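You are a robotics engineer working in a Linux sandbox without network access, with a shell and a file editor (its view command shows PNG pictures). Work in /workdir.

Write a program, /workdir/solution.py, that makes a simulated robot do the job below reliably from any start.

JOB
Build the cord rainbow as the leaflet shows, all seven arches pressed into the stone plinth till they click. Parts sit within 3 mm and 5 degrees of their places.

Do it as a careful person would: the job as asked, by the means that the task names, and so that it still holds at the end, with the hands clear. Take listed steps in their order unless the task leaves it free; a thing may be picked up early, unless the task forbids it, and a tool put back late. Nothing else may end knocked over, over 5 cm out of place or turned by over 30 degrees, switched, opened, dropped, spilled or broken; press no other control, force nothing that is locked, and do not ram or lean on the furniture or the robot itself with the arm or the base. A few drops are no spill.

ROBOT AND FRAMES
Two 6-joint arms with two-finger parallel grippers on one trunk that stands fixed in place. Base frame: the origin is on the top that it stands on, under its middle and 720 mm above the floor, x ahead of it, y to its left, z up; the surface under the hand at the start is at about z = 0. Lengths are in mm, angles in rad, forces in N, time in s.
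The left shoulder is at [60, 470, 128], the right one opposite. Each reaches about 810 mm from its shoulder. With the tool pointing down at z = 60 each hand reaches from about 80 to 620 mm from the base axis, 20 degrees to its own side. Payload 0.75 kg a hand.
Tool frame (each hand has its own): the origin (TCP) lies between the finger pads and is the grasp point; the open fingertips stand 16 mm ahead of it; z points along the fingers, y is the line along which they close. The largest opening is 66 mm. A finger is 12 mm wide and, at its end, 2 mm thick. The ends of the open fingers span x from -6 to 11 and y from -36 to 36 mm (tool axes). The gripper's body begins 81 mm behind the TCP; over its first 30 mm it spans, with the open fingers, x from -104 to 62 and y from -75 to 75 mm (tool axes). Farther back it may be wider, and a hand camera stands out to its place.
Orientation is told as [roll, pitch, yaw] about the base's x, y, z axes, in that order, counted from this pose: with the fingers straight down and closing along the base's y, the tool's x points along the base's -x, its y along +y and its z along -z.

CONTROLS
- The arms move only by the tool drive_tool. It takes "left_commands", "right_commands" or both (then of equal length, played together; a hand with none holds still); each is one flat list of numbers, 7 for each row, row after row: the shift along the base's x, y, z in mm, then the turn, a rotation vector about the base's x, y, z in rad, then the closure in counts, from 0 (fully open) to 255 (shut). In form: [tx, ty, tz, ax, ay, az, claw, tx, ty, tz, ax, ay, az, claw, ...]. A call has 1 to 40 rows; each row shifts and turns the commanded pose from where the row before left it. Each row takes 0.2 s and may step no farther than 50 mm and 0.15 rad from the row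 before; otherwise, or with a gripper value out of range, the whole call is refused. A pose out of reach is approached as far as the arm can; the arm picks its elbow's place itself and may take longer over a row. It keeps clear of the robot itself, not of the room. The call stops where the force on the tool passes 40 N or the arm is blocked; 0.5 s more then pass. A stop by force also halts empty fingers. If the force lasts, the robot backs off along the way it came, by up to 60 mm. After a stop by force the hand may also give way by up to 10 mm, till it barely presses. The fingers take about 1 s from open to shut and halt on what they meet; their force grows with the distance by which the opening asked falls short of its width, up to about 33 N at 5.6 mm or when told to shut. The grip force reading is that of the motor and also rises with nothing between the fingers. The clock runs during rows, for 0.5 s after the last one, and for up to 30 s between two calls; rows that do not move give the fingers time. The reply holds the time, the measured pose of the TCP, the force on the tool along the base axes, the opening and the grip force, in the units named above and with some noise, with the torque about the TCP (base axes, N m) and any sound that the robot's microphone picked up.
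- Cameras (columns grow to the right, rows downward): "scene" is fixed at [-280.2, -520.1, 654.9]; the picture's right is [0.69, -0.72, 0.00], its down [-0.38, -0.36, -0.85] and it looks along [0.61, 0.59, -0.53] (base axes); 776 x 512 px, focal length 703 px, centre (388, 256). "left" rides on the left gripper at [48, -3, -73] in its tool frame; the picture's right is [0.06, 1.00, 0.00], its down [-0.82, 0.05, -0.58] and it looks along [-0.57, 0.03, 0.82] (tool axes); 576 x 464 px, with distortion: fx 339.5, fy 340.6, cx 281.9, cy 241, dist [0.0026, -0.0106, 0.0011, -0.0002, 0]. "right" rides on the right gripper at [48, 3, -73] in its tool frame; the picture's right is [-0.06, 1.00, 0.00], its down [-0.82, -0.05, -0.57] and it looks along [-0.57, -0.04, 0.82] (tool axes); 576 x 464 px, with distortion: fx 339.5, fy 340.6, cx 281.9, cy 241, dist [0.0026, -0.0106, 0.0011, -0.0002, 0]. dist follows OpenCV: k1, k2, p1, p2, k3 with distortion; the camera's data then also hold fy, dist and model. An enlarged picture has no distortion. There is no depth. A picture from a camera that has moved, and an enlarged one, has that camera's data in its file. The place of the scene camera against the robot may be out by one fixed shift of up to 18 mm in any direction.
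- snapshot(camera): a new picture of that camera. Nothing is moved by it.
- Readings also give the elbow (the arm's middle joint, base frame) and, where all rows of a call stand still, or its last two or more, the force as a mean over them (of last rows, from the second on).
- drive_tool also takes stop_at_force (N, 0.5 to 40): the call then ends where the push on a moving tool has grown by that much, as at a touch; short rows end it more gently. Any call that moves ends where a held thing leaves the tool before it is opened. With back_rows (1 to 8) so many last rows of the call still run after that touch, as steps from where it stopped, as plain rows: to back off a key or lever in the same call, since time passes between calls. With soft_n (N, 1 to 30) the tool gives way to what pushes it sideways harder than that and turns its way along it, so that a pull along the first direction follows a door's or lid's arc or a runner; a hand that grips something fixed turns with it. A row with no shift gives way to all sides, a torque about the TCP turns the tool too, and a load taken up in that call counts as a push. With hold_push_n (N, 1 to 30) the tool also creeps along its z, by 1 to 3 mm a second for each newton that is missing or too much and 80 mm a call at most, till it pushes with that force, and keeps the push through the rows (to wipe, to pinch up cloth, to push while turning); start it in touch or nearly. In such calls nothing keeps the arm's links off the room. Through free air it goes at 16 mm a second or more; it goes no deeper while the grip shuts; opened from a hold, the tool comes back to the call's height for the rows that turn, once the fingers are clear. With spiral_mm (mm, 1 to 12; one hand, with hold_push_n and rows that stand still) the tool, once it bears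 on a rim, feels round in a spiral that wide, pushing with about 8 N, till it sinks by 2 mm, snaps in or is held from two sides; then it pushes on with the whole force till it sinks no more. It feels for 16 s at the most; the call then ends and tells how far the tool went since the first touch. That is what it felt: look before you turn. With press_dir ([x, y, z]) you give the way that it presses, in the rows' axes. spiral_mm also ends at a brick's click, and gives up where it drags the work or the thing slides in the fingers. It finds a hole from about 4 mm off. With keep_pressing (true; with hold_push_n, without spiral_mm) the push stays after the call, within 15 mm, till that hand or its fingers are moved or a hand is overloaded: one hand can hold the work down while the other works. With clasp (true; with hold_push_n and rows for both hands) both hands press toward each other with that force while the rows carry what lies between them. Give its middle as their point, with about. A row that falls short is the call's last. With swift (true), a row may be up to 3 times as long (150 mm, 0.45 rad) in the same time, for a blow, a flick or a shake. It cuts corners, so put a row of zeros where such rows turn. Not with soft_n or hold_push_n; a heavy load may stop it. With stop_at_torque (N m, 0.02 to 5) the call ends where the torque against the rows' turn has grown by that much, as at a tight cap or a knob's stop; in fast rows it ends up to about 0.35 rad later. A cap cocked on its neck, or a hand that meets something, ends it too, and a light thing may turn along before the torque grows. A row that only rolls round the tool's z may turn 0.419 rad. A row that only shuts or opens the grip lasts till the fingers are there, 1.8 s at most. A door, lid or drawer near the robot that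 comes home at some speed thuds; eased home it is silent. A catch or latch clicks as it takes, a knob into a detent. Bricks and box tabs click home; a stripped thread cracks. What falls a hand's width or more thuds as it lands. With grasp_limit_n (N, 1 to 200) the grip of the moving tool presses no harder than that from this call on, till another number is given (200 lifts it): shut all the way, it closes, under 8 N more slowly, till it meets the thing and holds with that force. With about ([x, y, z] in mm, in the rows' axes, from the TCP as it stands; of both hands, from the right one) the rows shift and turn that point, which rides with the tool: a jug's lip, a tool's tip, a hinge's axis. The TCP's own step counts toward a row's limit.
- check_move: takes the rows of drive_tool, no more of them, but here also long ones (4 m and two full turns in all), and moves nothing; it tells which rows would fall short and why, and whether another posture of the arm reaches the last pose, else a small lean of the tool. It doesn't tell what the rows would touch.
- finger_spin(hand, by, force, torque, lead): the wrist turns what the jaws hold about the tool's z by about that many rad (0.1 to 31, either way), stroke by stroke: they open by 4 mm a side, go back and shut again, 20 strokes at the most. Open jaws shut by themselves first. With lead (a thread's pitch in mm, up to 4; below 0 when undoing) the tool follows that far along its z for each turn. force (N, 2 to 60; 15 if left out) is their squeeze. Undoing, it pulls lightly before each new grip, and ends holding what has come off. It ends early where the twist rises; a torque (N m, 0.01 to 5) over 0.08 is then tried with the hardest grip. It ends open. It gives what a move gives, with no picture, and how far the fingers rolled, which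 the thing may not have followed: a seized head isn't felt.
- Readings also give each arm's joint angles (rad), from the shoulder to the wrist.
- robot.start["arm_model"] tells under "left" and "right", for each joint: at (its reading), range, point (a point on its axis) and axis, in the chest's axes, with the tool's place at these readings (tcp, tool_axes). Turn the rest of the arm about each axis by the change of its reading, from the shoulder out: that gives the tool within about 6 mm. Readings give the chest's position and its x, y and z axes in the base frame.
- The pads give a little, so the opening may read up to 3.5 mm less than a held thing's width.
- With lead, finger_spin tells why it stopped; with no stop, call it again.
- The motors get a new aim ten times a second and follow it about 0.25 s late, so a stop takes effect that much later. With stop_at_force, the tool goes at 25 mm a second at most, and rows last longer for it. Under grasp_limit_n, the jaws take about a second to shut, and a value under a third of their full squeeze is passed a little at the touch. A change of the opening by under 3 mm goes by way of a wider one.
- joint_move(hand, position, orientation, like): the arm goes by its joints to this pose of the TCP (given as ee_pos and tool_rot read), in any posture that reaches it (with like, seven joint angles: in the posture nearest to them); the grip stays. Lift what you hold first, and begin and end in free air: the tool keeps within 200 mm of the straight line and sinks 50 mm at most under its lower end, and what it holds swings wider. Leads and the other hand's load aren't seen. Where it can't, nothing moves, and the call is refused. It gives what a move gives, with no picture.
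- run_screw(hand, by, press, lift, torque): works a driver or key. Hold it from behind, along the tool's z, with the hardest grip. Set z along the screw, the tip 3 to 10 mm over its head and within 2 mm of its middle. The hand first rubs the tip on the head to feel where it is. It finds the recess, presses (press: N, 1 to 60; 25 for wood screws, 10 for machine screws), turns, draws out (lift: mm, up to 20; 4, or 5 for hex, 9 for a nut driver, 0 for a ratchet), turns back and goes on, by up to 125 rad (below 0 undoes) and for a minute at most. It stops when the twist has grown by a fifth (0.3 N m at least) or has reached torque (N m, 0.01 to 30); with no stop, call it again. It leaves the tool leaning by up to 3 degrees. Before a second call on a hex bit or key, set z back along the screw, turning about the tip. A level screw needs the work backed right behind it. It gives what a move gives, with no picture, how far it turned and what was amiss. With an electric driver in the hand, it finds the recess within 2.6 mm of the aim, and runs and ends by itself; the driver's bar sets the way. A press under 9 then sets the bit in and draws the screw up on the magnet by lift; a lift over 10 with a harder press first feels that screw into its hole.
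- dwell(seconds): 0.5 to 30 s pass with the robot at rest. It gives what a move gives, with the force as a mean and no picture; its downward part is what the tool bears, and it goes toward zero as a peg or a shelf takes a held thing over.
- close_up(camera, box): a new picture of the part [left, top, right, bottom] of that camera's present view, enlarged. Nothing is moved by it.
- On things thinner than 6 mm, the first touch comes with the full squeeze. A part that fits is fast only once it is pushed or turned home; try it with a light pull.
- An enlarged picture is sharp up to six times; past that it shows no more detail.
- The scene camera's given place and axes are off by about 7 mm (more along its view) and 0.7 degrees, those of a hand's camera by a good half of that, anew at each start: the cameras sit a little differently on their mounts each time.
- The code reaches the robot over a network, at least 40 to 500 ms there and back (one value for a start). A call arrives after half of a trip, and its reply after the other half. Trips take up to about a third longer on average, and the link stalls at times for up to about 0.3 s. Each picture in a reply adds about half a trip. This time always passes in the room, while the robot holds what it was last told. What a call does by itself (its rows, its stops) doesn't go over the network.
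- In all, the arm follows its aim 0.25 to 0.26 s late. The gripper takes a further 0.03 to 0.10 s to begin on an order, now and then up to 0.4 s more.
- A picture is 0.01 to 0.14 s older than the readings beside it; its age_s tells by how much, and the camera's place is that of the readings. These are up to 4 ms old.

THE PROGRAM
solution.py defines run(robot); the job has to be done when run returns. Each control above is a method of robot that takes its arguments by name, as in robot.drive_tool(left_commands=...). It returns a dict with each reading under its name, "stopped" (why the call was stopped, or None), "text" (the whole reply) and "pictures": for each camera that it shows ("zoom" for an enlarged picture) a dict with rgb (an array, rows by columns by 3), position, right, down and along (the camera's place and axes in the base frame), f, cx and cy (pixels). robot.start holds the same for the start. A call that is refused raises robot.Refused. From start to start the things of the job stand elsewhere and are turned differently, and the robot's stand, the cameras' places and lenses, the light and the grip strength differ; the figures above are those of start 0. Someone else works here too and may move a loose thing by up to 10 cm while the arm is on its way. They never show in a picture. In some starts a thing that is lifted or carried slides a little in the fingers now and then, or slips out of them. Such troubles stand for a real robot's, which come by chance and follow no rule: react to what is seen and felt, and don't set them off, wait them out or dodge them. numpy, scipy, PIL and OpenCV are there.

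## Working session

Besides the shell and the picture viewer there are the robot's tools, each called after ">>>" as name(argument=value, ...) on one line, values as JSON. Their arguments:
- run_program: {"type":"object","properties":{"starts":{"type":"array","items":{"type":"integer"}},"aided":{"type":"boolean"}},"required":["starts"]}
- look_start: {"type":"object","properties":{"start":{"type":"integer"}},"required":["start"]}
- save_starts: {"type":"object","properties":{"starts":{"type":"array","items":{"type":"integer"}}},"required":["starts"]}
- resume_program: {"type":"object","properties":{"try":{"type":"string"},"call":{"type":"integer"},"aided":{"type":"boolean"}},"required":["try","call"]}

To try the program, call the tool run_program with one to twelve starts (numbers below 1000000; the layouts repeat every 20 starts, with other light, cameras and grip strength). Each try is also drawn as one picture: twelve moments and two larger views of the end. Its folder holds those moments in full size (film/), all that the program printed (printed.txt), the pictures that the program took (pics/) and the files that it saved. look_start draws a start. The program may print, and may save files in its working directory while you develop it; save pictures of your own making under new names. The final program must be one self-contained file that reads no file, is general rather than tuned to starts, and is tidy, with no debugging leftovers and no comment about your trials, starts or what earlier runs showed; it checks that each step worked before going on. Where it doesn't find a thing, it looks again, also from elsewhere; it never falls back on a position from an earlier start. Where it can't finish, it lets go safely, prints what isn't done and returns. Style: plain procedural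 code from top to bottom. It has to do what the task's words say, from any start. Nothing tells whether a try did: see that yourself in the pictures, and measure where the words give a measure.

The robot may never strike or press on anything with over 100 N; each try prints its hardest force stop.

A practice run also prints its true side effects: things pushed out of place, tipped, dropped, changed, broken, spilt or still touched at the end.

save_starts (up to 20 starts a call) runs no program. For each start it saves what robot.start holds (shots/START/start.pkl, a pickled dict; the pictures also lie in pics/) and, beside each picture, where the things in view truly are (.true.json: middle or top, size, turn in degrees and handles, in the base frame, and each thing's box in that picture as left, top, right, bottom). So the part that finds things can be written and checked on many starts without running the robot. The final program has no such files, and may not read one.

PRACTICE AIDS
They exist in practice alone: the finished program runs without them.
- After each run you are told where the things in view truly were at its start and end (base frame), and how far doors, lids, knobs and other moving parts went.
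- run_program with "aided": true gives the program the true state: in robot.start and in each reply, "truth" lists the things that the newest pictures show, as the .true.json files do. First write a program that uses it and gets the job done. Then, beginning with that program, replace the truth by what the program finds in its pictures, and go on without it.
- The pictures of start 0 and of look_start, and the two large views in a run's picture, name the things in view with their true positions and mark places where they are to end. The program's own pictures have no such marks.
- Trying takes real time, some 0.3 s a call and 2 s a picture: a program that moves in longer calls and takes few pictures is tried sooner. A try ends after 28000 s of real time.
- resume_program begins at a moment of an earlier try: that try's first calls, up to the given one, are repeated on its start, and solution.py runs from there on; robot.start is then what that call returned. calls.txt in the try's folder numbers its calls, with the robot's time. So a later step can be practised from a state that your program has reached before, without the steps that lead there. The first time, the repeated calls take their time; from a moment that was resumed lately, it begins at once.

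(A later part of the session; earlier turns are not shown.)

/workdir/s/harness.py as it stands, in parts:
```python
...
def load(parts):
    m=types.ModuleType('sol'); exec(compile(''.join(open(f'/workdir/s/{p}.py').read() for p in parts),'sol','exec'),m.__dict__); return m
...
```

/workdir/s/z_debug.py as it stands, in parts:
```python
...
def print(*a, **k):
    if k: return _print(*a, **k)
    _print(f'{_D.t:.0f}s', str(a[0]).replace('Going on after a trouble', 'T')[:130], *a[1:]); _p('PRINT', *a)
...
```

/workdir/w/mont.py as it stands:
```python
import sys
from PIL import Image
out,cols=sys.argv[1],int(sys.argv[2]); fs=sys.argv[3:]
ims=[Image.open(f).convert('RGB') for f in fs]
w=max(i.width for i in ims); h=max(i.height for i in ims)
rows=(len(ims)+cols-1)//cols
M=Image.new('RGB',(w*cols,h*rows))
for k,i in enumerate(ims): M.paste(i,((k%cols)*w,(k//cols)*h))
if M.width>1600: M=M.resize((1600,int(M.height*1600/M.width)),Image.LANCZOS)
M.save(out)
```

>>> run_program(starts=[30,31,33,35,44,46,47,49,52,56,58,59], aided=true)

```text
start 30: the program ran to its end; ended at 60 s after 24 calls; force stops 0; side effects: none; picture: runs/016_start30/film.png
truly, at the start (base frame, mm): stone plinth middle [328.0, 199.0, 17.0], turned 8.0 degrees; purple cord arch middle [368.0, 462.0, 43.0], turned -18.0 degrees; blue cord arch middle [248.0, -102.0, 50.0], turned -12.0 degrees; teal cord arch middle [354.0, 420.0, 57.0], turned -18.0 degrees; green cord arch middle [257.0, -59.0, 64.0], turned -12.0 degrees; yellow cord arch middle [395.0, 546.0, 71.0], turned -18.0 degrees; orange cord arch middle [266.0, -16.0, 78.0], turned -12.0 degrees; red cord arch middle [382.0, 504.0, 85.0], turned -18.0 degrees; arch rack middle [257.0, -59.0, 11.0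], turned -102.0 degrees; rainbow leaflet middle [634.0, 200.0, 133.0], turned -90.0 degrees; small fringe tier middle [410.0, -300.0, 18.0], turned -159.0 degrees; arch rack middle [375.0, 483.0, 11.0], turned -108.0 degrees; spacer bead middle [260.0, -330.0, 8.0], turned 90.0 degrees; spacer bead middle [320.0, -365.0, 8.0], turned 90.0 degrees; tree leaflet middle [629.0, -340.0, 133.0], turned -90.0 degrees; spacer bead middle [255.0, -410.0, 8.0], turned 90.0 degrees
truly, at the end (base frame, mm): stone plinth middle [328.0, 199.0, 17.0], turned 8.0 degrees; purple cord arch middle [368.0, 462.0, 43.0], turned -18.0 degrees; blue cord arch middle [248.0, -102.0, 50.0], turned -12.0 degrees; teal cord arch middle [354.0, 420.0, 57.0], turned -18.0 degrees; green cord arch middle [257.0, -59.0, 64.0], turned -12.0 degrees; yellow cord arch middle [395.0, 546.0, 71.0], turned -18.0 degrees; orange cord arch middle [266.0, -16.0, 78.0], turned -12.0 degrees; red cord arch middle [382.0, 504.0, 85.0], turned -18.0 degrees; spacer bead middle [255.0, -410.0, 8.0], turned 90.0 degrees; spacer bead middle [320.0, -450.0, 8.0], turned 90.0 degrees; spacer bead middle [320.0, -365.0, 8.0], turned 90.0 degrees; spacer bead middle [260.0, -330.0, 8.0], turned 90.0 degrees; arch rack middle [375.0, 483.0, 11.0], turned -108.0 degrees; tree stand middle [325.0, -600.0, 23.0], turned -90.0 degrees; large fringe tier middle [440.0, -430.0, 22.0], turned 127.0 degrees; small fringe tier middle [410.0, -300.0, 18.0], turned -159.0 degrees
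53s Not done: right hand out of reach, approached as far as the arm can: row 1 (row 1: the arm is stretched; short by 7.0 mm and 0.052
END t=60 calls=24 cpu=1 seated=0

start 31: the program ran to its end; ended at 592 s after 328 calls; force stops 0; side effects: none; picture: runs/016_start31/film.png
truly, at the start (base frame, mm): stone plinth middle [216.0, 251.0, 17.0], turned -15.0 degrees; purple cord arch middle [323.0, 472.0, 43.0], turned -4.0 degrees; blue cord arch middle [291.0, -96.0, 50.0], turned 3.0 degrees; teal cord arch middle [320.0, 428.0, 57.0], turned -4.0 degrees; green cord arch middle [288.0, -52.0, 64.0], turned 3.0 degrees; yellow cord arch middle [328.0, 560.0, 71.0], turned -4.0 degrees; orange cord arch middle [286.0, -8.0, 78.0], turned 3.0 degrees; red cord arch middle [325.0, 516.0, 85.0], turned -4.0 degrees; arch rack middle [288.0, -52.0, 11.0], turned -87.0 degrees; arch rack middle [324.0, 494.0, 11.0], turned -94.0 degrees; rainbow leaflet middle [604.0, 230.0, 133.0], turned -91.0 degrees; small fringe tier middle [410.0, -300.0, 18.0], turned -159.0 degrees; spacer bead middle [260.0, -330.0, 8.0], turned 90.0 degrees; spacer bead middle [320.0, -365.0, 8.0], turned 90.0 degrees
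truly, at the end (base frame, mm): stone plinth middle [216.0, 252.0, 17.0], turned -15.0 degrees; purple cord arch middle [216.0, 252.0, 55.0], turned -15.0 degrees; blue cord arch middle [216.0, 252.0, 62.0], turned 165.0 degrees; teal cord arch middle [216.0, 252.0, 69.0], turned -15.0 degrees; green cord arch middle [216.0, 252.0, 76.0], turned 165.0 degrees; yellow cord arch middle [216.0, 252.0, 83.0], turned -15.0 degrees; orange cord arch middle [216.0, 252.0, 90.0], turned -15.0 degrees; red cord arch middle [216.0, 252.0, 97.0], turned -15.0 degrees; spacer bead middle [255.0, -410.0, 8.0], turned 90.0 degrees; arch rack middle [324.0, 494.0, 11.0], turned -94.0 degrees; spacer bead middle [320.0, -450.0, 8.0], turned 90.0 degrees; spacer bead middle [320.0, -365.0, 8.0], turned 90.0 degrees; spacer bead middle [260.0, -330.0, 8.0], turned 90.0 degrees; tree stand middle [325.0, -600.0, 23.0], turned -90.0 degrees; large fringe tier middle [440.0, -430.0, 22.0], turned 127.0 degrees; small fringe tier middle [410.0, -300.0, 18.0], turned -159.0 degrees
END t=592 calls=328 cpu=32 seated=7

start 33: the program ran to its end; ended at 637 s after 320 calls; force stops 0; side effects: none; picture: runs/016_start33/film.png
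truly, at the start (base frame, mm): stone plinth middle [255.0, 83.0, 17.0], turned -170.0 degrees; purple cord arch middle [317.0, 306.0, 43.0], turned -10.0 degrees; blue cord arch middle [243.0, -119.0, 50.0], turned 4.0 degrees; teal cord arch middle [309.0, 263.0, 57.0], turned -10.0 degrees; green cord arch middle [241.0, -75.0, 64.0], turned 4.0 degrees; yellow cord arch middle [333.0, 393.0, 71.0], turned -10.0 degrees; orange cord arch middle [238.0, -31.0, 78.0], turned 4.0 degrees; red cord arch middle [325.0, 350.0, 85.0], turned -10.0 degrees; arch rack middle [241.0, -75.0, 11.0], turned -86.0 degrees; rainbow leaflet middle [527.0, -14.0, 133.0], turned -82.0 degrees; arch rack middle [321.0, 328.0, 11.0], turned -100.0 degrees; small fringe tier middle [360.0, -450.0, 18.0], turned -159.0 degrees
truly, at the end (base frame, mm): stone plinth middle [255.0, 83.0, 17.0], turned -170.0 degrees; purple cord arch middle [255.0, 83.0, 55.0], turned 10.0 degrees; blue cord arch middle [255.0, 83.0, 62.0], turned 10.0 degrees; teal cord arch middle [255.0, 83.0, 69.0], turned 10.0 degrees; green cord arch middle [255.0, 83.0, 76.0], turned 10.0 degrees; yellow cord arch middle [255.0, 83.0, 83.0], turned 10.0 degrees; orange cord arch middle [255.0, 83.0, 90.0], turned 10.0 degrees; red cord arch middle [255.0, 83.0, 97.0], turned 10.0 degrees; spacer bead middle [210.0, -480.0, 8.0], turned 90.0 degrees; spacer bead middle [270.0, -515.0, 8.0], turned 90.0 degrees; small fringe tier middle [360.0, -450.0, 18.0], turned -159.0 degrees; arch rack middle [321.0, 328.0, 11.0], turned -100.0 degrees; spacer bead middle [205.0, -560.0, 8.0], turned 90.0 degrees; spacer bead middle [270.0, -600.0, 8.0], turned 90.0 degrees; large fringe tier middle [390.0, -580.0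, 22.0], turned 127.0 degrees; tree leaflet middle [579.0, -490.0, 133.0], turned -90.0 degrees
242s T: the teal arch is not where it was.
END t=637 calls=320 cpu=29 seated=7

start 35: the program ran to its end; ended at 775 s after 447 calls; force stops 0; side effects: none; picture: runs/016_start35/film.png
truly, at the start (base frame, mm): stone plinth middle [427.0, 6.0, 17.0], turned 75.0 degrees; purple cord arch middle [268.0, 264.0, 43.0], turned -16.0 degrees; blue cord arch middle [335.0, -315.0, 50.0], turned 1.0 degrees; teal cord arch middle [256.0, 221.0, 57.0], turned -16.0 degrees; green cord arch middle [335.0, -271.0, 64.0], turned 1.0 degrees; yellow cord arch middle [292.0, 348.0, 71.0], turned -16.0 degrees; orange cord arch middle [334.0, -227.0, 78.0], turned 1.0 degrees; red cord arch middle [280.0, 306.0, 85.0], turned -16.0 degrees; arch rack middle [335.0, -271.0, 11.0], turned -89.0 degrees; small fringe tier middle [410.0, -500.0, 18.0], turned -159.0 degrees; spacer bead middle [260.0, -530.0, 8.0], turned 90.0 degrees; spacer bead middle [320.0, -565.0, 8.0], turned 90.0 degrees; arch rack middle [274.0, 285.0, 11.0], turned -106.0 degrees; spacer bead middle [255.0, -610.0, 8.0], turned 90.0 degrees; tree leaflet middle [629.0, -540.0, 133.0], turned -90.0 degrees; large fringe tier middle [440.0, -630.0, 22.0], turned 127.0 degrees
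truly, at the end (base frame, mm): stone plinth middle [428.0, 6.0, 17.0], turned 75.0 degrees; purple cord arch middle [428.0, 6.0, 55.0], turned -105.0 degrees; blue cord arch middle [428.0, 6.0, 62.0], turned 75.0 degrees; teal cord arch middle [428.0, 6.0, 69.0], turned 75.0 degrees; green cord arch middle [428.0, 6.0, 76.0], turned 75.0 degrees; yellow cord arch middle [428.0, 6.0, 83.0], turned 75.0 degrees; orange cord arch middle [428.0, 6.0, 90.0], turned 75.0 degrees; red cord arch middle [428.0, 6.0, 97.0], turned -105.0 degrees; spacer bead middle [260.0, -530.0, 8.0], turned 90.0 degrees; arch rack middle [276.0, 284.0, 11.0], turned -103.0 degrees; spacer bead middle [320.0, -565.0, 8.0], turned 90.0 degrees; small fringe tier middle [410.0, -500.0, 18.0], turned -159.0 degrees; spacer bead middle [255.0, -610.0, 8.0], turned 90.0 degrees; arch rack middle [335.0, -271.0, 11.0], turned -90.0 degrees; spacer bead middle [320.0, -650.0, 8.0], turned 90.0 degrees; large fringe tier middle [440.0, -630.0, 22.0], turned 127.0 degrees
546s T: the orange arch was missed.
589s T: the orange arch was missed.
END t=775 calls=447 cpu=40 seated=7

start 44: the program ran to its end; ended at 550 s after 329 calls; force stops 2, the hardest at 40 N; side effects: none; picture: runs/016_start44/film.png
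truly, at the start (base frame, mm): stone plinth middle [324.0, 58.0, 17.0], turned -169.0 degrees; purple cord arch middle [341.0, 227.0, 43.0], turned 5.0 degrees; blue cord arch middle [310.0, -165.0, 50.0], turned 3.0 degrees; teal cord arch middle [345.0, 183.0, 57.0], turned 5.0 degrees; green cord arch middle [308.0, -121.0, 64.0], turned 3.0 degrees; yellow cord arch middle [334.0, 315.0, 71.0], turned 5.0 degrees; orange cord arch middle [306.0, -77.0, 78.0], turned 3.0 degrees; red cord arch middle [337.0, 271.0, 85.0], turned 5.0 degrees; arch rack middle [339.0, 249.0, 11.0], turned -85.0 degrees; arch rack middle [308.0, -121.0, 11.0], turned -87.0 degrees; rainbow leaflet middle [585.0, 57.0, 133.0], turned -91.0 degrees; small fringe tier middle [410.0, -450.0, 18.0], turned -159.0 degrees; spacer bead middle [320.0, -515.0, 8.0], turned 90.0 degrees
truly, at the end (base frame, mm): stone plinth middle [324.0, 58.0, 17.0], turned -169.0 degrees; purple cord arch middle [324.0, 58.0, 55.0], turned 11.0 degrees; blue cord arch middle [324.0, 58.0, 62.0], turned 11.0 degrees; teal cord arch middle [324.0, 58.0, 69.0], turned 11.0 degrees; green cord arch middle [324.0, 58.0, 76.0], turned 11.0 degrees; yellow cord arch middle [324.0, 58.0, 83.0], turned 11.0 degrees; orange cord arch middle [324.0, 58.0, 90.0], turned 11.0 degrees; red cord arch middle [324.0, 58.0, 97.0], turned 11.0 degrees; spacer bead middle [260.0, -480.0, 8.0], turned 90.0 degrees; spacer bead middle [320.0, -515.0, 8.0], turned 90.0 degrees; spacer bead middle [255.0, -560.0, 8.0], turned 90.0 degrees; small fringe tier middle [410.0, -450.0, 18.0], turned -159.0 degrees; spacer bead middle [320.0, -600.0, 8.0], turned 90.0 degrees; arch rack middle [339.0, 249.0, 11.0], turned -85.0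 degrees; large fringe tier middle [440.0, -580.0, 22.0], turned 127.0 degrees; tree stand middle [325.0, -750.0, 23.0], turned -90.0 degrees
END t=550 calls=329 cpu=31 seated=7

start 46: the program ran to its end; ended at 62 s after 28 calls; force stops 0; side effects: none; picture: runs/016_start46/film.png
truly, at the start (base frame, mm): stone plinth middle [190.0, 89.0, 17.0], turned 167.0 degrees; purple cord arch middle [325.0, 334.0, 43.0], turned 30.0 degrees; blue cord arch middle [359.0, -186.0, 50.0], turned 4.0 degrees; teal cord arch middle [347.0, 296.0, 57.0], turned 30.0 degrees; green cord arch middle [356.0, -142.0, 64.0], turned 4.0 degrees; yellow cord arch middle [282.0, 411.0, 71.0], turned 30.0 degrees; orange cord arch middle [353.0, -98.0, 78.0], turned 4.0 degrees; red cord arch middle [303.0, 373.0, 85.0], turned 30.0 degrees; arch rack middle [356.0, -142.0, 11.0], turned -86.0 degrees; rainbow leaflet middle [584.0, 100.0, 133.0], turned -90.0 degrees; small fringe tier middle [360.0, -400.0, 18.0], turned -159.0 degrees; arch rack middle [314.0, 354.0, 11.0], turned -60.0 degrees; spacer bead middle [210.0, -430.0, 8.0], turned 90.0 degrees; spacer bead middle [270.0, -465.0, 8.0], turned 90.0 degrees; tree leaflet middle [579.0, -440.0, 133.0], turned -90.0 degrees
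truly, at the end (base frame, mm): stone plinth middle [190.0, 89.0, 17.0], turned 167.0 degrees; purple cord arch middle [325.0, 334.0, 43.0], turned 30.0 degrees; blue cord arch middle [359.0, -186.0, 50.0], turned 4.0 degrees; teal cord arch middle [347.0, 296.0, 57.0], turned 30.0 degrees; green cord arch middle [356.0, -142.0, 64.0], turned 4.0 degrees; yellow cord arch middle [282.0, 411.0, 71.0], turned 30.0 degrees; orange cord arch middle [353.0, -98.0, 78.0], turned 4.0 degrees; red cord arch middle [303.0, 373.0, 85.0], turned 30.0 degrees; spacer bead middle [210.0, -430.0, 8.0], turned 90.0 degrees; spacer bead middle [270.0, -465.0, 8.0], turned 90.0 degrees; spacer bead middle [205.0, -510.0, 8.0], turned 90.0 degrees; small fringe tier middle [360.0, -400.0, 18.0], turned -159.0 degrees; spacer bead middle [270.0, -550.0, 8.0], turned 90.0 degrees; arch rack middle [314.0, 354.0, 11.0], turned -60.0 degrees; large fringe tier middle [390.0, -530.0, 22.0], turned 127.0 degrees; tree stand middle [275.0, -700.0, 23.0], turned -90.0 degrees
54s Not done: right hand out of reach, approached as far as the arm can: row 2 (row 2: the arm is stretched; short by 18.0 mm and 0.03
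END t=62 calls=28 cpu=1 seated=0

start 47: the program ran to its end; ended at 522 s after 293 calls; force stops 0; side effects: none; picture: runs/016_start47/film.png
truly, at the start (base frame, mm): stone plinth middle [218.0, 67.0, 17.0], turned 148.0 degrees; purple cord arch middle [242.0, 261.0, 43.0], turned 1.0 degrees; blue cord arch middle [336.0, -218.0, 50.0], turned 8.0 degrees; teal cord arch middle [242.0, 217.0, 57.0], turned 1.0 degrees; green cord arch middle [330.0, -174.0, 64.0], turned 8.0 degrees; yellow cord arch middle [240.0, 349.0, 71.0], turned 1.0 degrees; orange cord arch middle [324.0, -131.0, 78.0], turned 8.0 degrees; red cord arch middle [241.0, 305.0, 85.0], turned 1.0 degrees; rainbow leaflet middle [571.0, 79.0, 133.0], turned -88.0 degrees; arch rack middle [330.0, -174.0, 11.0], turned -82.0 degrees; small fringe tier middle [360.0, -450.0, 18.0], turned -159.0 degrees; arch rack middle [241.0, 283.0, 11.0], turned -89.0 degrees; spacer bead middle [270.0, -515.0, 8.0], turned 90.0 degrees; tree leaflet middle [579.0, -490.0, 133.0], turned -90.0 degrees; large fringe tier middle [390.0, -580.0, 22.0], turned 127.0 degrees
truly, at the end (base frame, mm): stone plinth middle [218.0, 67.0, 17.0], turned 148.0 degrees; purple cord arch middle [218.0, 67.0, 55.0], turned -32.0 degrees; blue cord arch middle [218.0, 67.0, 62.0], turned -32.0 degrees; teal cord arch middle [218.0, 67.0, 69.0], turned -32.0 degrees; green cord arch middle [218.0, 67.0, 76.0], turned -32.0 degrees; yellow cord arch middle [218.0, 67.0, 83.0], turned -32.0 degrees; orange cord arch middle [218.0, 67.0, 90.0], turned 148.0 degrees; red cord arch middle [218.0, 67.0, 97.0], turned -32.0 degrees; spacer bead middle [210.0, -480.0, 8.0], turned 90.0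 degrees; spacer bead middle [270.0, -515.0, 8.0], turned 90.0 degrees; small fringe tier middle [360.0, -450.0, 18.0], turned -159.0 degrees; spacer bead middle [205.0, -560.0, 8.0], turned 90.0 degrees; arch rack middle [241.0, 283.0, 11.0], turned -89.0 degrees; spacer bead middle [270.0, -600.0, 8.0], turned 90.0 degrees; large fringe tier middle [390.0, -580.0, 22.0], turned 127.0 degrees; tree leaflet middle [579.0, -490.0, 133.0], turned -90.0 degrees
END t=522 calls=293 cpu=27 seated=7

start 49: the program ran to its end; ended at 566 s after 318 calls; force stops 0; side effects: none; picture: runs/016_start49/film.png
truly, at the start (base frame, mm): stone plinth middle [269.0, 106.0, 17.0], turned -142.0 degrees; purple cord arch middle [371.0, 354.0, 43.0], turned 17.0 degrees; blue cord arch middle [290.0, -146.0, 50.0], turned 0.0 degrees; teal cord arch middle [384.0, 312.0, 57.0], turned 17.0 degrees; green cord arch middle [290.0, -102.0, 64.0], turned 0.0 degrees; yellow cord arch middle [345.0, 438.0, 71.0], turned 17.0 degrees; orange cord arch middle [290.0, -58.0, 78.0], turned 0.0 degrees; red cord arch middle [358.0, 396.0, 85.0], turned 17.0 degrees; arch rack middle [290.0, -102.0, 11.0], turned -90.0 degrees; small fringe tier middle [410.0, -400.0, 18.0], turned -159.0 degrees; rainbow leaflet middle [625.0, 95.0, 133.0], turned -92.0 degrees; spacer bead middle [260.0, -430.0, 8.0], turned 90.0 degrees; arch rack middle [364.0, 375.0, 11.0], turned -73.0 degrees; spacer bead middle [320.0, -465.0, 8.0], turned 90.0 degrees; spacer bead middle [255.0, -510.0, 8.0], turned 90.0 degrees; large fringe tier middle [440.0, -530.0, 22.0], turned 127.0 degrees
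truly, at the end (base frame, mm): stone plinth middle [269.0, 106.0, 17.0], turned -142.0 degrees; purple cord arch middle [269.0, 106.0, 55.0], turned -142.0 degrees; blue cord arch middle [269.0, 106.0, 62.0], turned 38.0 degrees; teal cord arch middle [269.0, 106.0, 69.0], turned -142.0 degrees; green cord arch middle [269.0, 106.0, 76.0], turned 38.0 degrees; yellow cord arch middle [269.0, 106.0, 83.0], turned -142.0 degrees; orange cord arch middle [269.0, 106.0, 90.0], turned 37.0 degrees; red cord arch middle [269.0, 106.0, 97.0], turned -142.0 degrees; spacer bead middle [260.0, -430.0, 8.0], turned 90.0 degrees; spacer bead middle [255.0, -510.0, 8.0], turned 90.0 degrees; spacer bead middle [320.0, -465.0, 8.0], turned 90.0 degrees; arch rack middle [364.0, 375.0, 11.0], turned -73.0 degrees; spacer bead middle [320.0, -550.0, 8.0], turned 90.0 degrees; small fringe tier middle [410.0, -400.0, 18.0], turned -159.0 degrees; large fringe tier middle [440.0, -530.0, 22.0], turned 127.0 degrees; tree stand middle [325.0, -700.0, 23.0], turned -90.0 degrees
END t=566 calls=318 cpu=29 seated=7

start 52: the program ran to its end; ended at 645 s after 302 calls; force stops 0; side effects: none; picture: runs/016_start52/film.png
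truly, at the start (base frame, mm): stone plinth middle [206.0, 191.0, 17.0], turned -36.0 degrees; purple cord arch middle [333.0, 391.0, 43.0], turned -1.0 degrees; blue cord arch middle [182.0, -105.0, 50.0], turned -3.0 degrees; teal cord arch middle [332.0, 347.0, 57.0], turned -1.0 degrees; green cord arch middle [184.0, -61.0, 64.0], turned -3.0 degrees; yellow cord arch middle [334.0, 479.0, 71.0], turned -1.0 degrees; orange cord arch middle [186.0, -17.0, 78.0], turned -3.0 degrees; red cord arch middle [333.0, 435.0, 85.0], turned -1.0 degrees; large fringe tier middle [390.0, -480.0, 22.0], turned 127.0 degrees; tree leaflet middle [579.0, -390.0, 133.0], turned -90.0 degrees; small fringe tier middle [360.0, -350.0, 18.0], turned -159.0 degrees; spacer bead middle [270.0, -500.0, 8.0], turned 90.0 degrees; spacer bead middle [270.0, -415.0, 8.0], turned 90.0 degrees; spacer bead middle [205.0, -460.0, 8.0], turned 90.0 degrees; tree stand middle [275.0, -650.0, 23.0], turned -90.0 degrees; spacer bead middle [210.0, -380.0, 8.0], turned 90.0 degrees
truly, at the end (base frame, mm): stone plinth middle [206.0, 191.0, 17.0], turned -36.0 degrees; purple cord arch middle [206.0, 191.0, 55.0], turned -36.0 degrees; blue cord arch middle [206.0, 191.0, 62.0], turned 144.0 degrees; teal cord arch middle [206.0, 190.0, 69.0], turned -36.0 degrees; green cord arch middle [206.0, 191.0, 76.0], turned -36.0 degrees; yellow cord arch middle [206.0, 191.0, 83.0], turned -36.0 degrees; orange cord arch middle [206.0, 191.0, 90.0], turned -36.0 degrees; red cord arch middle [206.0, 191.0, 97.0], turned -36.0 degrees; spacer bead middle [270.0, -415.0, 8.0], turned 90.0 degrees; spacer bead middle [205.0, -460.0, 8.0], turned 90.0 degrees; spacer bead middle [210.0, -380.0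, 8.0], turned 90.0 degrees; spacer bead middle [270.0, -500.0, 8.0], turned 90.0 degrees; arch rack middle [333.0, 413.0, 11.0], turned -91.0 degrees; small fringe tier middle [360.0, -350.0, 18.0], turned -159.0 degrees; large fringe tier middle [390.0, -480.0, 22.0], turned 127.0 degrees; tree stand middle [275.0, -650.0, 23.0], turned -90.0 degrees
END t=645 calls=302 cpu=27 seated=7

start 56: the program ran to its end; ended at 659 s after 342 calls; force stops 0; side effects: none; picture: runs/016_start56/film.png
truly, at the start (base frame, mm): stone plinth middle [342.0, 219.0, 17.0], turned -26.0 degrees; purple cord arch middle [305.0, 438.0, 43.0], turned 7.0 degrees; blue cord arch middle [367.0, -45.0, 50.0], turned 23.0 degrees; teal cord arch middle [311.0, 395.0, 57.0], turned 7.0 degrees; green cord arch middle [350.0, -5.0, 64.0], turned 23.0 degrees; yellow cord arch middle [295.0, 526.0, 71.0], turned 7.0 degrees; orange cord arch middle [332.0, 35.0, 78.0], turned 23.0 degrees; red cord arch middle [300.0, 482.0, 85.0], turned 7.0 degrees; large fringe tier middle [440.0, -430.0, 22.0], turned 127.0 degrees; spacer bead middle [320.0, -450.0, 8.0], turned 90.0 degrees; tree stand middle [325.0, -600.0, 23.0], turned -90.0 degrees; spacer bead middle [255.0, -410.0, 8.0], turned 90.0 degrees; small fringe tier middle [410.0, -300.0, 18.0], turned -159.0 degrees; tree leaflet middle [629.0, -340.0, 133.0], turned -90.0 degrees; arch rack middle [350.0, -5.0, 11.0], turned -67.0 degrees; rainbow leaflet middle [607.0, 164.0, 133.0], turned -94.0 degrees
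truly, at the end (base frame, mm): stone plinth middle [342.0, 219.0, 17.0], turned -26.0 degrees; purple cord arch middle [342.0, 219.0, 55.0], turned -26.0 degrees; blue cord arch middle [342.0, 219.0, 62.0], turned -26.0 degrees; teal cord arch middle [342.0, 219.0, 69.0], turned -26.0 degrees; green cord arch middle [342.0, 219.0, 76.0], turned -26.0 degrees; yellow cord arch middle [342.0, 219.0, 83.0], turned -26.0 degrees; orange cord arch middle [342.0, 219.0, 90.0], turned -26.0 degrees; red cord arch middle [342.0, 219.0, 97.0], turned -26.0 degrees; arch rack middle [302.0, 460.0, 11.0], turned -83.0 degrees; spacer bead middle [255.0, -410.0, 8.0], turned 90.0 degrees; spacer bead middle [320.0, -450.0, 8.0], turned 90.0 degrees; spacer bead middle [320.0, -365.0, 8.0], turned 90.0 degrees; spacer bead middle [260.0, -330.0, 8.0], turned 90.0 degrees; tree stand middle [325.0, -600.0, 23.0], turned -90.0 degrees; large fringe tier middle [440.0, -430.0, 22.0], turned 127.0 degrees; small fringe tier middle [410.0, -300.0, 18.0], turned -159.0 degrees
END t=658 calls=342 cpu=28 seated=7

start 58: the program ran to its end; ended at 593 s after 331 calls; force stops 0; side effects: none; picture: runs/016_start58/film.png
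truly, at the start (base frame, mm): stone plinth middle [295.0, -11.0, 17.0], turned -113.0 degrees; purple cord arch middle [303.0, 204.0, 43.0], turned -4.0 degrees; blue cord arch middle [336.0, -284.0, 50.0], turned 10.0 degrees; teal cord arch middle [299.0, 161.0, 57.0], turned -4.0 degrees; green cord arch middle [329.0, -240.0, 64.0], turned 10.0 degrees; yellow cord arch middle [309.0, 292.0, 71.0], turned -4.0 degrees; orange cord arch middle [321.0, -197.0, 78.0], turned 10.0 degrees; red cord arch middle [306.0, 248.0, 85.0], turned -4.0 degrees; arch rack middle [304.0, 226.0, 11.0], turned -94.0 degrees; arch rack middle [329.0, -240.0, 11.0], turned -80.0 degrees; small fringe tier middle [410.0, -500.0, 18.0], turned -159.0 degrees; rainbow leaflet middle [610.0, -55.0, 133.0], turned -85.0 degrees; spacer bead middle [320.0, -565.0, 8.0], turned 90.0 degrees; tree leaflet middle [629.0, -540.0, 133.0], turned -90.0 degrees; large fringe tier middle [440.0, -630.0, 22.0], turned 127.0 degrees
truly, at the end (base frame, mm): stone plinth middle [295.0, -11.0, 17.0], turned -113.0 degrees; purple cord arch middle [295.0, -11.0, 55.0], turned -113.0 degrees; blue cord arch middle [295.0, -11.0, 62.0], turned 68.0 degrees; teal cord arch middle [295.0, -11.0, 69.0], turned -113.0 degrees; green cord arch middle [295.0, -11.0, 76.0], turned 68.0 degrees; yellow cord arch middle [295.0, -11.0, 83.0], turned -112.0 degrees; orange cord arch middle [295.0, -11.0, 90.0], turned 68.0 degrees; red cord arch middle [295.0, -11.0, 97.0], turned -112.0 degrees; spacer bead middle [260.0, -530.0, 8.0], turned 90.0 degrees; spacer bead middle [320.0, -565.0, 8.0], turned 90.0 degrees; small fringe tier middle [410.0, -500.0, 18.0], turned -159.0 degrees; spacer bead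 middle [255.0, -610.0, 8.0], turned 90.0 degrees; arch rack middle [304.0, 227.0, 11.0], turned -94.0 degrees; arch rack middle [329.0, -240.0, 11.0], turned -80.0 degrees; spacer bead middle [320.0, -650.0, 8.0], turned 90.0 degrees; large fringe tier middle [440.0, -630.0, 22.0], turned 127.0 degrees
END t=593 calls=331 cpu=28 seated=7

start 59: the program ran to its end; ended at 566 s after 319 calls; force stops 0; side effects: none; picture: runs/016_start59/film.png
truly, at the start (base frame, mm): stone plinth middle [247.0, 77.0, 17.0], turned -25.0 degrees; purple cord arch middle [269.0, 308.0, 43.0], turned 24.0 degrees; blue cord arch middle [207.0, -246.0, 50.0], turned -37.0 degrees; teal cord arch middle [288.0, 267.0, 57.0], turned 24.0 degrees; green cord arch middle [233.0, -210.0, 64.0], turned -37.0 degrees; yellow cord arch middle [233.0, 388.0, 71.0], turned 24.0 degrees; orange cord arch middle [260.0, -175.0, 78.0], turned -37.0 degrees; red cord arch middle [251.0, 348.0, 85.0], turned 24.0 degrees; rainbow leaflet middle [547.0, -21.0, 133.0], turned -89.0 degrees; arch rack middle [233.0, -210.0, 11.0], turned -127.0 degrees; small fringe tier middle [360.0, -450.0, 18.0], turned -159.0 degrees; arch rack middle [260.0, 328.0, 11.0], turned -66.0 degrees; spacer bead middle [270.0, -515.0, 8.0], turned 90.0 degrees; tree leaflet middle [579.0, -490.0, 133.0], turned -90.0 degrees; large fringe tier middle [390.0, -580.0, 22.0], turned 127.0 degrees; spacer bead middle [270.0, -600.0, 8.0], turned 90.0 degrees
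truly, at the end (base frame, mm): stone plinth middle [247.0, 77.0, 17.0], turned -25.0 degrees; purple cord arch middle [247.0, 77.0, 55.0], turned -25.0 degrees; blue cord arch middle [247.0, 77.0, 62.0], turned -25.0 degrees; teal cord arch middle [247.0, 77.0, 69.0], turned -25.0 degrees; green cord arch middle [247.0, 77.0, 76.0], turned -25.0 degrees; yellow cord arch middle [247.0, 77.0, 83.0], turned -25.0 degrees; orange cord arch middle [247.0, 77.0, 90.0], turned -25.0 degrees; red cord arch middle [247.0, 77.0, 97.0], turned -25.0 degrees; spacer bead middle [210.0, -480.0, 8.0], turned 90.0 degrees; spacer bead middle [270.0, -515.0, 8.0], turned 90.0 degrees; small fringe tier middle [360.0, -450.0, 18.0], turned -159.0 degrees; arch rack middle [260.0, 328.0, 11.0], turned -66.0 degrees; spacer bead middle [205.0, -560.0, 8.0], turned 90.0 degrees; spacer bead middle [270.0, -600.0, 8.0], turned 90.0 degrees; large fringe tier middle [390.0, -580.0, 22.0], turned 127.0 degrees; arch rack middle [232.0, -211.0, 11.0], turned -127.0 degrees
END t=566 calls=319 cpu=28 seated=7
```

```bash
cd /workdir/runs; cat > ../w/lagshow.py <<'E'
import pickle,numpy as np,sys
np.set_printoptions(precision=3,suppress=True,linewidth=200)
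L=pickle.load(open(sys.argv[1]+'/lag.pkl','rb'))
for r in L:
    if r[0][0]==sys.argv[2] and int(sys.argv[3])<=r[-1]<=int(sys.argv[4]):
        print(r[-1],'pathN',r[3][-1],'aim',r[4],'q',r[5])
E
for s in 30 46; do echo == $s; tail -14 016_start$s/log.txt | cut -c1-200; python3 ../w/lagshow.py 016_start$s r 0 30; done; echo == 44; grep -n -B6 -A6 STOPPED 016_start44/log.txt | cut -c1-330
```

```text
== 30
  25.2 #12 > calibrate right
  33.0 #13 go l [247.1 431.9 336.8] err [-2.9 -0.7  6.8] 1.3deg w 66.1
  34.1 #14 open r 66 -> 66.1 0.1 shifted [ 0.1  0.  -0. ]
  37.7 #15 go r [273.4 -41.6 251.8] err [0.5 1.1 9.3] 1.1deg w 66.1
  37.7 #16 track r holes ok plinth:182/182/182 sur2
  41.3 #17 go r [138.  165.  245.9] err [-0.9 -0.8  1. ] 1.5deg w 66.1
  41.3 #18 track r holes ok plinth:188/188/188 sur1
  50.1 #19 go r [385.4  26.1 279.3] err [-1.2 -0.1  9. ] 1.9deg w 66.1
  50.1 #20 track r holes ok plinth:192/192/192 sur2
  51.4 #21 TEXT right hand out of reach, approached as far as the arm can: row 1 (row 1: the arm is stretched; short by 7.0 mm and 0.052 rad)
  51.4 #21 > anchor right
  52.3 #22 > anchor left
  53.2 #23 PRINT Not done: right hand out of reach, approached as far as the arm can: row 1 (row 1: the arm is stretched; short by 7.0 mm and 0.052 rad). Not seated: purple, blue, teal, green, yellow,
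  59.9 #24 go r [ 248.1 -431.7  329.9] err [-1.9  0.5 -0.1] 0.3deg w 66.1
1 pathN [ 0.195 -0.481  1.682  0.     1.94   0.195] aim [ 0.193 -0.506  1.688  0.     1.946  0.189] q [ 0.168 -0.483  1.646  0.018  1.964  0.17 ]
15 pathN [0.828 0.096 1.637 0.848 1.078 0.344] aim [0.833 0.104 1.625 0.852 1.074 0.35 ] q [0.827 0.086 1.626 0.854 1.077 0.354]
17 pathN [ 1.547  0.639  0.704 -0.325  1.14   2.27 ] aim [ 1.552  0.647  0.692 -0.33   1.146  2.276] q [ 1.558  0.653  0.674 -0.354  1.172  2.28 ]
19 pathN [ 1.011  0.613  0.584 -0.045  1.446 -1.754] aim [ 1.009  0.588  0.572 -0.041  1.452 -1.76 ] q [ 1.008  0.719  0.343 -0.029  1.608 -1.765]
24 pathN [ 0.204 -0.469  1.661 -0.005  1.939  0.146] aim [ 0.202 -0.494  1.667 -0.003  1.945  0.152] q [ 0.209 -0.475  1.665 -0.006  1.94   0.155]
== 46
  28.9 #16 < calibrate [  1.8  -3.    5.5 -39.3  -7.2  34.    1.7  -0.3  -1.3   0.2   0.    1.4  -0.2  -0.3   0.3   6.   -3.   -3.8  -2.1   5.8   0.4] plinth [185.4  86.6  34. ] balance [103.  100.   
  28.9 #16 > calibrate right
  34.0 #17 go l [246.5 434.7 338.7] err [-3.5  2.3  8.7] 1.4deg w 65.9
  37.4 #18 go r [ 217.8 -134.1  239.1] err [-1.3 -0.7  2.2] 0.8deg w 66.0
  37.4 #19 track r holes ok plinth:192/192/192 sur5
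  40.4 #20 go r [ 85.5  54.4 241. ] err [-3.1 -0.5  0.4] 1.1deg w 66.0
  40.4 #21 track r holes ok plinth:192/192/192 sur2
  50.4 #23 go r [331.7  56.2 293.1] err [ 0.1  0.5 -1.4] 2.3deg w 66.0
  50.4 #24 track r holes ok plinth:192/192/192 sur2
  51.7 #25 TEXT right hand out of reach, approached as far as the arm can: row 2 (row 2: the arm is stretched; short by 18.0 mm and 0.035 rad)
  51.7 #25 > anchor right
  52.6 #26 > anchor left
  53.5 #27 PRINT Not done: right hand out of reach, approached as far as the arm can: row 2 (row 2: the arm is stretched; short by 18.0 mm and 0.035 rad). Not seated: purple, blue, teal, green, yellow
  61.6 #28 go r [ 248.1 -432.7  328.8] err [-1.9 -0.3 -1.2] 0.2deg w 66.0
1 pathN [ 0.195 -0.481  1.682  0.     1.941  0.195] aim [ 0.193 -0.506  1.688  0.001  1.947  0.189] q [ 0.182 -0.491  1.66   0.014  1.958  0.18 ]
6 pathN [ 0.747 -0.056  1.484  0.471  1.533 -0.314] aim [ 0.752 -0.048  1.472  0.475  1.529 -0.32 ] q [ 0.745 -0.053  1.473  0.486  1.546 -0.307]
8 pathN [ 0.195 -0.481  1.682  0.     1.941  0.195] aim [ 0.193 -0.506  1.688 -0.005  1.947  0.201] q [ 0.175 -0.494  1.666  0.014  1.951  0.185]
18 pathN [0.656 0.018 1.843 1.013 1.523 0.18 ] aim [0.661 0.026 1.849 1.017 1.519 0.177] q [0.656 0.006 1.852 1.018 1.516 0.192]
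20 pathN [1.343 0.348 1.158 0.492 1.334 1.55 ] aim [1.348 0.356 1.146 0.487 1.33  1.556] q [1.357 0.34  1.163 0.47  1.326 1.576]
23 pathN [ 1.107  0.563  0.604 -0.052  1.458 -2.364] aim [ 1.105  0.571  0.592 -0.057  1.464 -2.37 ] q [ 1.109  0.641  0.453 -0.057  1.57  -2.373]
28 pathN [ 0.176 -0.48   1.677  0.041  1.976  0.243] aim [ 0.174 -0.505  1.683  0.044  1.982  0.249] q [ 0.173 -0.488  1.686  0.044  1.974  0.242]
== 44
270- 290.9 #166 track l  BAD ['plinth', 2] plinth:37/46/123 2:2/3/28 sur69
271- 290.9 #166 > spot_plinth
272- 290.9 #166 track l  BAD ['plinth', 2] plinth:100/129/130 2:35/35/46 sur234
273- 290.9 #166 < spot_plinth False
274- 290.9 #166 > find_plinth
275- 294.1 #167 TEXT left hand out of reach, approached as far as the arm can: row 1 (row 1: the arm is stretched; short by 13.0 mm and 0.035 rad)
276: 294.1 #167 STOPPED stopped in row 2 (left hand): the force on the tool passed its limit at 40 N (the readings are from after the stop); the commanded pose is now the measured one {'left': ([538.9, 294.3, 287.8], [18.1, -4.5, 6.6]), 'right': ([324.7, 57.8, 202.1], [-2.8, -7.6, -2.8])}
277- 294.1 #167 > anchor left
278: 295.2 #168 STOPPED stopped (left hand): the force on the tool passed its limit at 40 N (the readings are from after the stop); the commanded pose is now the measured one {'left': ([544.9, 293.6, 269.6], [21.9, -4.7, 8.5]), 'right': ([324.7, 57.8, 202.2], [-2.9, -7.2, -3.0])}
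279- 295.2 #168 > anchor right
280- 298.4 #170 go l [425.9 182.2 346.6] err [ 1.  -2.6  1.8] 0.3deg w 65.3
281- 298.4 #171 > spot_plinth
282- 298.4 #171 track l  ok plinth:115/127/131 2:23/24/33 sur56
283- 298.4 #171 < spot_plinth True
284- 298.4 #171 < check_held False
```

```bash
cd /workdir/runs; echo == 33; grep -B4 -A1 "not where" 016_start33/log.txt | cut -c1-200; echo == 35; awk '$1>515 && $1<640' 016_start35/log.txt | grep -v -E "> plan|spot_arch|open" | cut -c1-170 | head -80
```

```text
== 33
 230.9 #112 < plan_grasp 2.7 left at [-3.  -0.   8.5] z [   0.    0. -100.]
 239.6 #113 go r [ 247.  -434.5  332.8] err [-3.  -2.1  2.8] 4.0deg w 21.8
 242.0 #114 go l [354.5 367.  258.2] err [-7.   2.8 -7.4] 4.7deg w 64.9
 242.0 #115 track l  BAD ['arch'] arch:50/50/55 legs 6/6,1/6 sur1 dtips [0. 0. 0. 0. 0. 0.]
 242.0 #115 PRINT Going on after a trouble: the teal arch is not where it was.
 242.0 #115 > pick 2
== 35
 515.9 #303 straight l 0.6 err [-0.5  0.1 -0.3] 0.3deg pins [0.1 0.6 0.8 0.1 0.  0.9] F [-2.4, 3.0, 2.3] w 10.8
 517.3 #304 straight l 3.9 err [ 0.3  0.6 -5. ] 0.1deg pins [ 0.5  0.1 -7.9  0.5  0.  -8.1] F [-0.8, 0.6, 1.6] w 10.8
 518.5 #305 straight l 2.1 err [ 0.2  0.4 -2.2] 0.1deg pins [ 0.2  0.1 -8.1  0.2  0.1 -8.3] F [-7.3, 8.1, -0.9] w 10.8
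 518.5 #305 < lower_pins True
 518.5 #305 > press left
 520.1 #306 TEXT heard: snap
 520.1 #306 straight l 9.8 err [ 0.  -0.2  3.2] 0.4deg pins [ -0.7  -1.  -14.4  -0.7  -0.9 -15. ] F [10.0, -7.0, 16.1] w 10.8
 520.1 #306 > let_go left
 521.9 #307 > back_off left
 523.7 #308 straight l 35.0 err [-1.4 -0.  -0.6] 0.3deg  F [-0.6, 0.3, -8.4] w 22.1
 523.7 #308 > height_over_seat right 4
 523.7 #309 track r  ok plinth:77/81/84 arch:53/53/53 legs 0/0,0/0 sur2 dtips [-0.2 -0.5  0.3 -0.2  0.1  0.1]
 523.7 #309 < height_over_seat 0.3162120587936812
 523.7 #309 > build 5
 523.7 #309 > pick 5
 523.7 #309 < plan_grasp 31.1 right at [-1.6  0.7  8.8] z [ 49.8  -8.7 -86.3]
 528.0 #310 go l [244.3 429.5 331.1] err [-5.7 -3.1  1.1] 3.8deg w 22.1
 531.1 #311 go r [272.4 -66.9 238.4] err [1.3 2.7 5.9] 2.3deg w 65.2
 531.1 #312 track r  ok arch:90/90/90 legs 6/6,6/6 sur0 dtips [ 1.  -0.3 -0.2  0.5 -0.4 -0.2]
 531.1 #312 < plan_grasp 31.1 right at [-1.6  0.7  8.8] z [ 49.8  -8.7 -86.3]
 531.1 #312 > grasp right
 538.0 #314 go r [ 317.  -221.1  198.7] err [ 2.3  2.2 13.6] 2.6deg w 21.5
 539.2 #315 straight r 14.0 err [2.8 2.  8.5] 2.0deg  F [-0.3, 1.5, 4.5] w 21.5
 540.5 #316 straight r 9.2 err [1.  1.6 4.6] 0.7deg  F [-0.7, 3.1, 6.7] w 21.5
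 541.7 #317 straight r 5.0 err [0.1 0.4 1.1] 0.2deg  F [-0.7, 2.6, 4.8] w 21.5
 541.7 #318 track r  ok arch:7/7/7 legs 0/0,0/0 sur0 dtips [0.1 0.1 0.  0.1 0.1 0. ]
 543.3 #319 straight r 22.9 err [ 1.7 -0.4  0.8] 0.6deg  F [-0.4, 2.2, 5.4] w 21.5
 544.5 #320 straight r 1.9 err [-0.5 -0.6 -0.7] 0.2deg  F [2.2, 0.0, 3.1] w 21.5
 544.5 #321 track r  BAD ['arch'] arch:5/5/5 legs 0/0,0/0 sur0 dtips [0. 0. 0. 0. 0. 0.]
 546.1 #322 straight r 22.4 err [-0.9  0.6  7.1] 1.2deg  F [1.6, -0.5, -8.5] w 21.5
 546.1 #322 < grasp False
 546.1 #322 PRINT Going on after a trouble: the orange arch was missed.
 546.1 #322 > pick 5
 546.1 #322 > search_table 5
 551.6 #324 go r [ 190.1 -218.9  275.1] err [-2.1 -0.7  4.1] 0.9deg w 65.4
 556.6 #326 go r [ 307.8 -389.3  218.2] err [0.8 0.6 2.3] 1.6deg w 65.4
 562.0 #328 go r [ 428.1 -237.7  337.1] err [0.9 0.6 0.7] 1.7deg w 65.4
 573.6 #331 go r [312.5 -83.2 213.2] err [-0.3  1.8 -0.9] 1.1deg w 65.4
 573.6 #332 > locate 5
 573.6 #332 search_anyhow [ 95. 100. 100. 100.] [ 335.  -226.9   77.5] tilt 3 truth [ 334. -227.   78.    1.    0.]
 573.6 #332 track r  ok arch:42/42/42 legs 6/6,0/0 sur0 dtips [-0.4  0.5  0.2 -0.4  0.5 -0.4]
 573.6 #332 track r  ok arch:93/93/93 legs 6/6,6/6 sur1 dtips [-0.5  0.6  1.5 -0.2  0.5 -2.5]
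 573.6 #332 track r  ok arch:56/56/56 legs 0/0,6/6 sur2 dtips [-0.3  0.   0.1 -0.6 -0.1 -0.4]
 573.6 #332 track r  ok arch:76/76/76 legs 2/2,1/1 sur1 dtips [ 0.1  0.   0.5 -0.1 -0.  -0.3]
 573.6 #332 < locate True
 573.6 #332 < plan_grasp 31.2 right at [-1.6  0.7  8.8] z [ 49.8  -8.7 -86.3]
 576.0 #333 go r [ 302.9 -127.3  234.7] err [ 1.5  0.9 -3.2] 1.5deg w 65.4
 576.0 #334 track r  ok arch:78/78/78 legs 6/6,6/6 sur0 dtips [ 0.2 -0.1  0.1 -0.2 -0.2 -0. ]
 576.0 #334 < plan_grasp 31.2 right at [-1.6  0.7  8.8] z [ 49.8  -8.7 -86.3]
 576.0 #334 > grasp right
 583.0 #336 go r [ 312.8 -222.9  187.1] err [-0.6  0.4  2.5] 0.2deg w 21.4
 584.2 #337 straight r 2.6 err [ 0.2 -1.  -0.8] 0.3deg  F [-0.5, -1.7, 2.2] w 21.4
 584.2 #338 track r  ok arch:6/6/6 legs 0/0,0/0 sur0 dtips [0. 0. 0. 0. 0. 0.]
 585.8 #339 straight r 21.1 err [-1.2 -0.5  1.9] 0.4deg  F [0.9, 0.5, 6.8] w 21.4
 587.0 #340 straight r 2.3 err [-0.7  0.  -0.4] 0.2deg  F [-6.4, -7.1, -1.4] w 21.4
 587.0 #341 track r  BAD ['arch'] arch:5/5/5 legs 0/0,0/0 sur1 dtips [0. 0. 0. 0. 0. 0.]
 588.6 #342 straight r 22.0 err [-1.  -0.8  4.5] 0.4deg  F [1.7, 0.1, -8.7] w 21.4
 588.6 #342 < grasp False
 588.6 #342 PRINT Going on after a trouble: the orange arch was missed.
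 588.6 #342 > pick 5
 588.6 #342 > search_table 5
 593.4 #344 go r [ 192.2 -236.6  282.1] err [-0.8  2.5  3.5] 0.8deg w 65.1
 601.0 #346 go r [ 392.2 -252.2  272.1] err [ 2.9  0.4 -1.3] 2.4deg w 65.1
 605.7 #348 go r [ 286.7 -392.3  228.9] err [ 1.9 -1.4  7.5] 1.4deg w 65.1
 612.4 #350 go r [313.3 -47.7 272.1] err [ 1.7  2.1 -5.5] 2.4deg w 65.1
 612.4 #351 > locate 5
 612.4 #351 search_anyhow [100. 100. 100. 100.] [ 336.4 -226.6   76.7] tilt 1 truth [ 334. -227.   78.    1.    0.]
 612.4 #351 track r  ok arch:71/71/71 legs 0/0,6/6 sur2 dtips [-1.   4.8 -4.1 -1.6  4.5 -0.4]
 612.4 #351 track r  ok arch:43/43/43 legs 0/0,0/0 sur1 dtips [ 0.6 -0.7  0.9  0.5 -0.7  0.2]
 612.4 #351 track r  ok arch:90/90/90 legs 6/6,6/6 sur12 dtips [-1.7 -3.2  2.3 -1.2 -3.  -1.3]
 612.4 #351 track r  ok arch:93/93/93 legs 6/6,6/6 sur11 dtips [ 1.2 -0.8  0.6  1.5 -0.7  1.4]
 612.4 #351 < locate True
 612.4 #351 < plan_grasp 31.1 right at [ 1.6 -0.7  8.8] z [-49.8   8.7 -86.3]
 614.9 #352 go r [349.  -91.5 229.3] err [ 2.6  1.5 -8. ] 2.5deg w 65.1
 614.9 #353 track r  ok arch:93/93/93 legs 6/6,6/6 sur0 dtips [-0.2 -0.7  0.2  0.5 -0.5  0.1]
 614.9 #353 < plan_grasp 31.1 right at [ 1.6 -0.7  8.8] z [-49.8   8.7 -86.3]
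 614.9 #353 > grasp right
 627.7 #356 go r [ 317.  -223.   184.9] err [ 1.3 -0.1  0.4] 0.6deg w 22.3
 627.7 #357 track r  ok arch:8/8/8 legs 0/0,0/0 sur0 dtips [0. 0. 0. 0. 0. 0.]
 629.3 #358 straight r 21.7 err [ 2.2 -0.9 -1. ] 0.5deg  F [-0.1, 2.2, 6.8] w 22.3
```

```bash
cd /workdir/runs; grep -h -o -E "legs [0-9]/[0-9],[0-9]/[0-9]" 016_*/log.txt | sed 's/legs //' | tr ',' '\n' | sort | uniq -c | awk '{split($2,a,"/"); if (a[1]!=a[2]) printf "%s:%s ", $2,$1; else ok+=$1} END {print "full:",ok}'; grep -c BAD 016_*/log.txt; python3 ../w/lagshow.py 016_start44 l 160 172; sed -n 262,270p 016_start44/log.txt | cut -c1-200; ls 016_start33/bad* 016_start44/bad*png; python3 ../w/mont.py /tmp/o.png 2 016_start33/bad_115_*.png 016_start44/bad_166_*.png
```

```text
0/1:1 0/6:3 1/6:2 2/6:1 3/5:1 4/6:4 5/6:4 full: 1210
016_start30/log.txt:0
016_start31/log.txt:0
016_start33/log.txt:3
016_start35/log.txt:6
016_start44/log.txt:7
016_start46/log.txt:0
016_start47/log.txt:0
016_start49/log.txt:1
016_start52/log.txt:0
016_start56/log.txt:0
016_start58/log.txt:0
016_start59/log.txt:0
160 pathN [-0.194 -0.473  1.801 -0.55   1.859  0.454] aim [-0.196 -0.449  1.784 -0.56   1.87   0.462] q [-0.168 -0.448  1.759 -0.583  1.902  0.454]
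164 pathN [-0.187  0.456  0.601 -0.436  1.885  2.17 ] aim [-0.189  0.48   0.571 -0.437  1.896  2.179] q [-0.185  0.601  0.32  -0.457  1.992  2.112]
170 pathN [-0.653  0.39   0.618 -0.07   1.86   2.067] aim [-0.656  0.374  0.6   -0.07   1.87   2.069] q [-0.656  0.406  0.584 -0.072  1.872  2.064]
172 pathN [-0.201 -0.261  2.048 -0.792  1.265  1.693] aim [-0.194 -0.276  2.031 -0.802  1.276  1.696] q [-0.207 -0.268  2.019 -0.773  1.278  1.667]
 285.3 #162 go r [316.6  64.2 199.4] err [-0.1  1.4 -4.6] 0.5deg w 10.7
 285.3 #162 > check_held right 3
 285.3 #163 track l  ok plinth:132/132/132 2:38/38/38 arch:60/60/60 legs 6/6,6/6 sur3 dtips [ 0.4 -0.1  0.3  0.4  3.5  0.8] held [ 2.8 -0.2  8.4] [ 1.1 -0.2  1.7]
 285.3 #163 < check_held True
 290.9 #164 go l [519.7 314.4 338.3] err [14.6 -0.9  5. ] 1.0deg w 65.3
 290.9 #164 > check_held right 3
 290.9 #165 track l  BAD ['plinth', 2, 'arch'] plinth:9/28/124 2:1/1/28 arch:0/0/51 legs 0/6,0/6 sur7 dtips [0. 0. 0. 0. 0. 0.] held [ 2.8 -0.2  8.4] [ 1.1 -0.2  1.7]
 290.9 #165 track l  BAD ['plinth', 2] plinth:9/28/124 2:1/1/28 sur7
 290.9 #166 track l  BAD ['plinth', 2] plinth:37/46/123 2:2/3/28 sur69
016_start33/bad_115_2.pkl
016_start33/bad_115_2.png
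016_start33/bad_123_3.pkl
016_start33/bad_123_3.png
016_start33/bad_16_1.pkl
016_start33/bad_16_1.png
016_start44/bad_165_1.png
016_start44/bad_165_2.png
016_start44/bad_166_3.png
016_start44/bad_166_4.png
016_start44/bad_173_5.png
016_start44/bad_173_6.png
016_start44/bad_174_7.png
```

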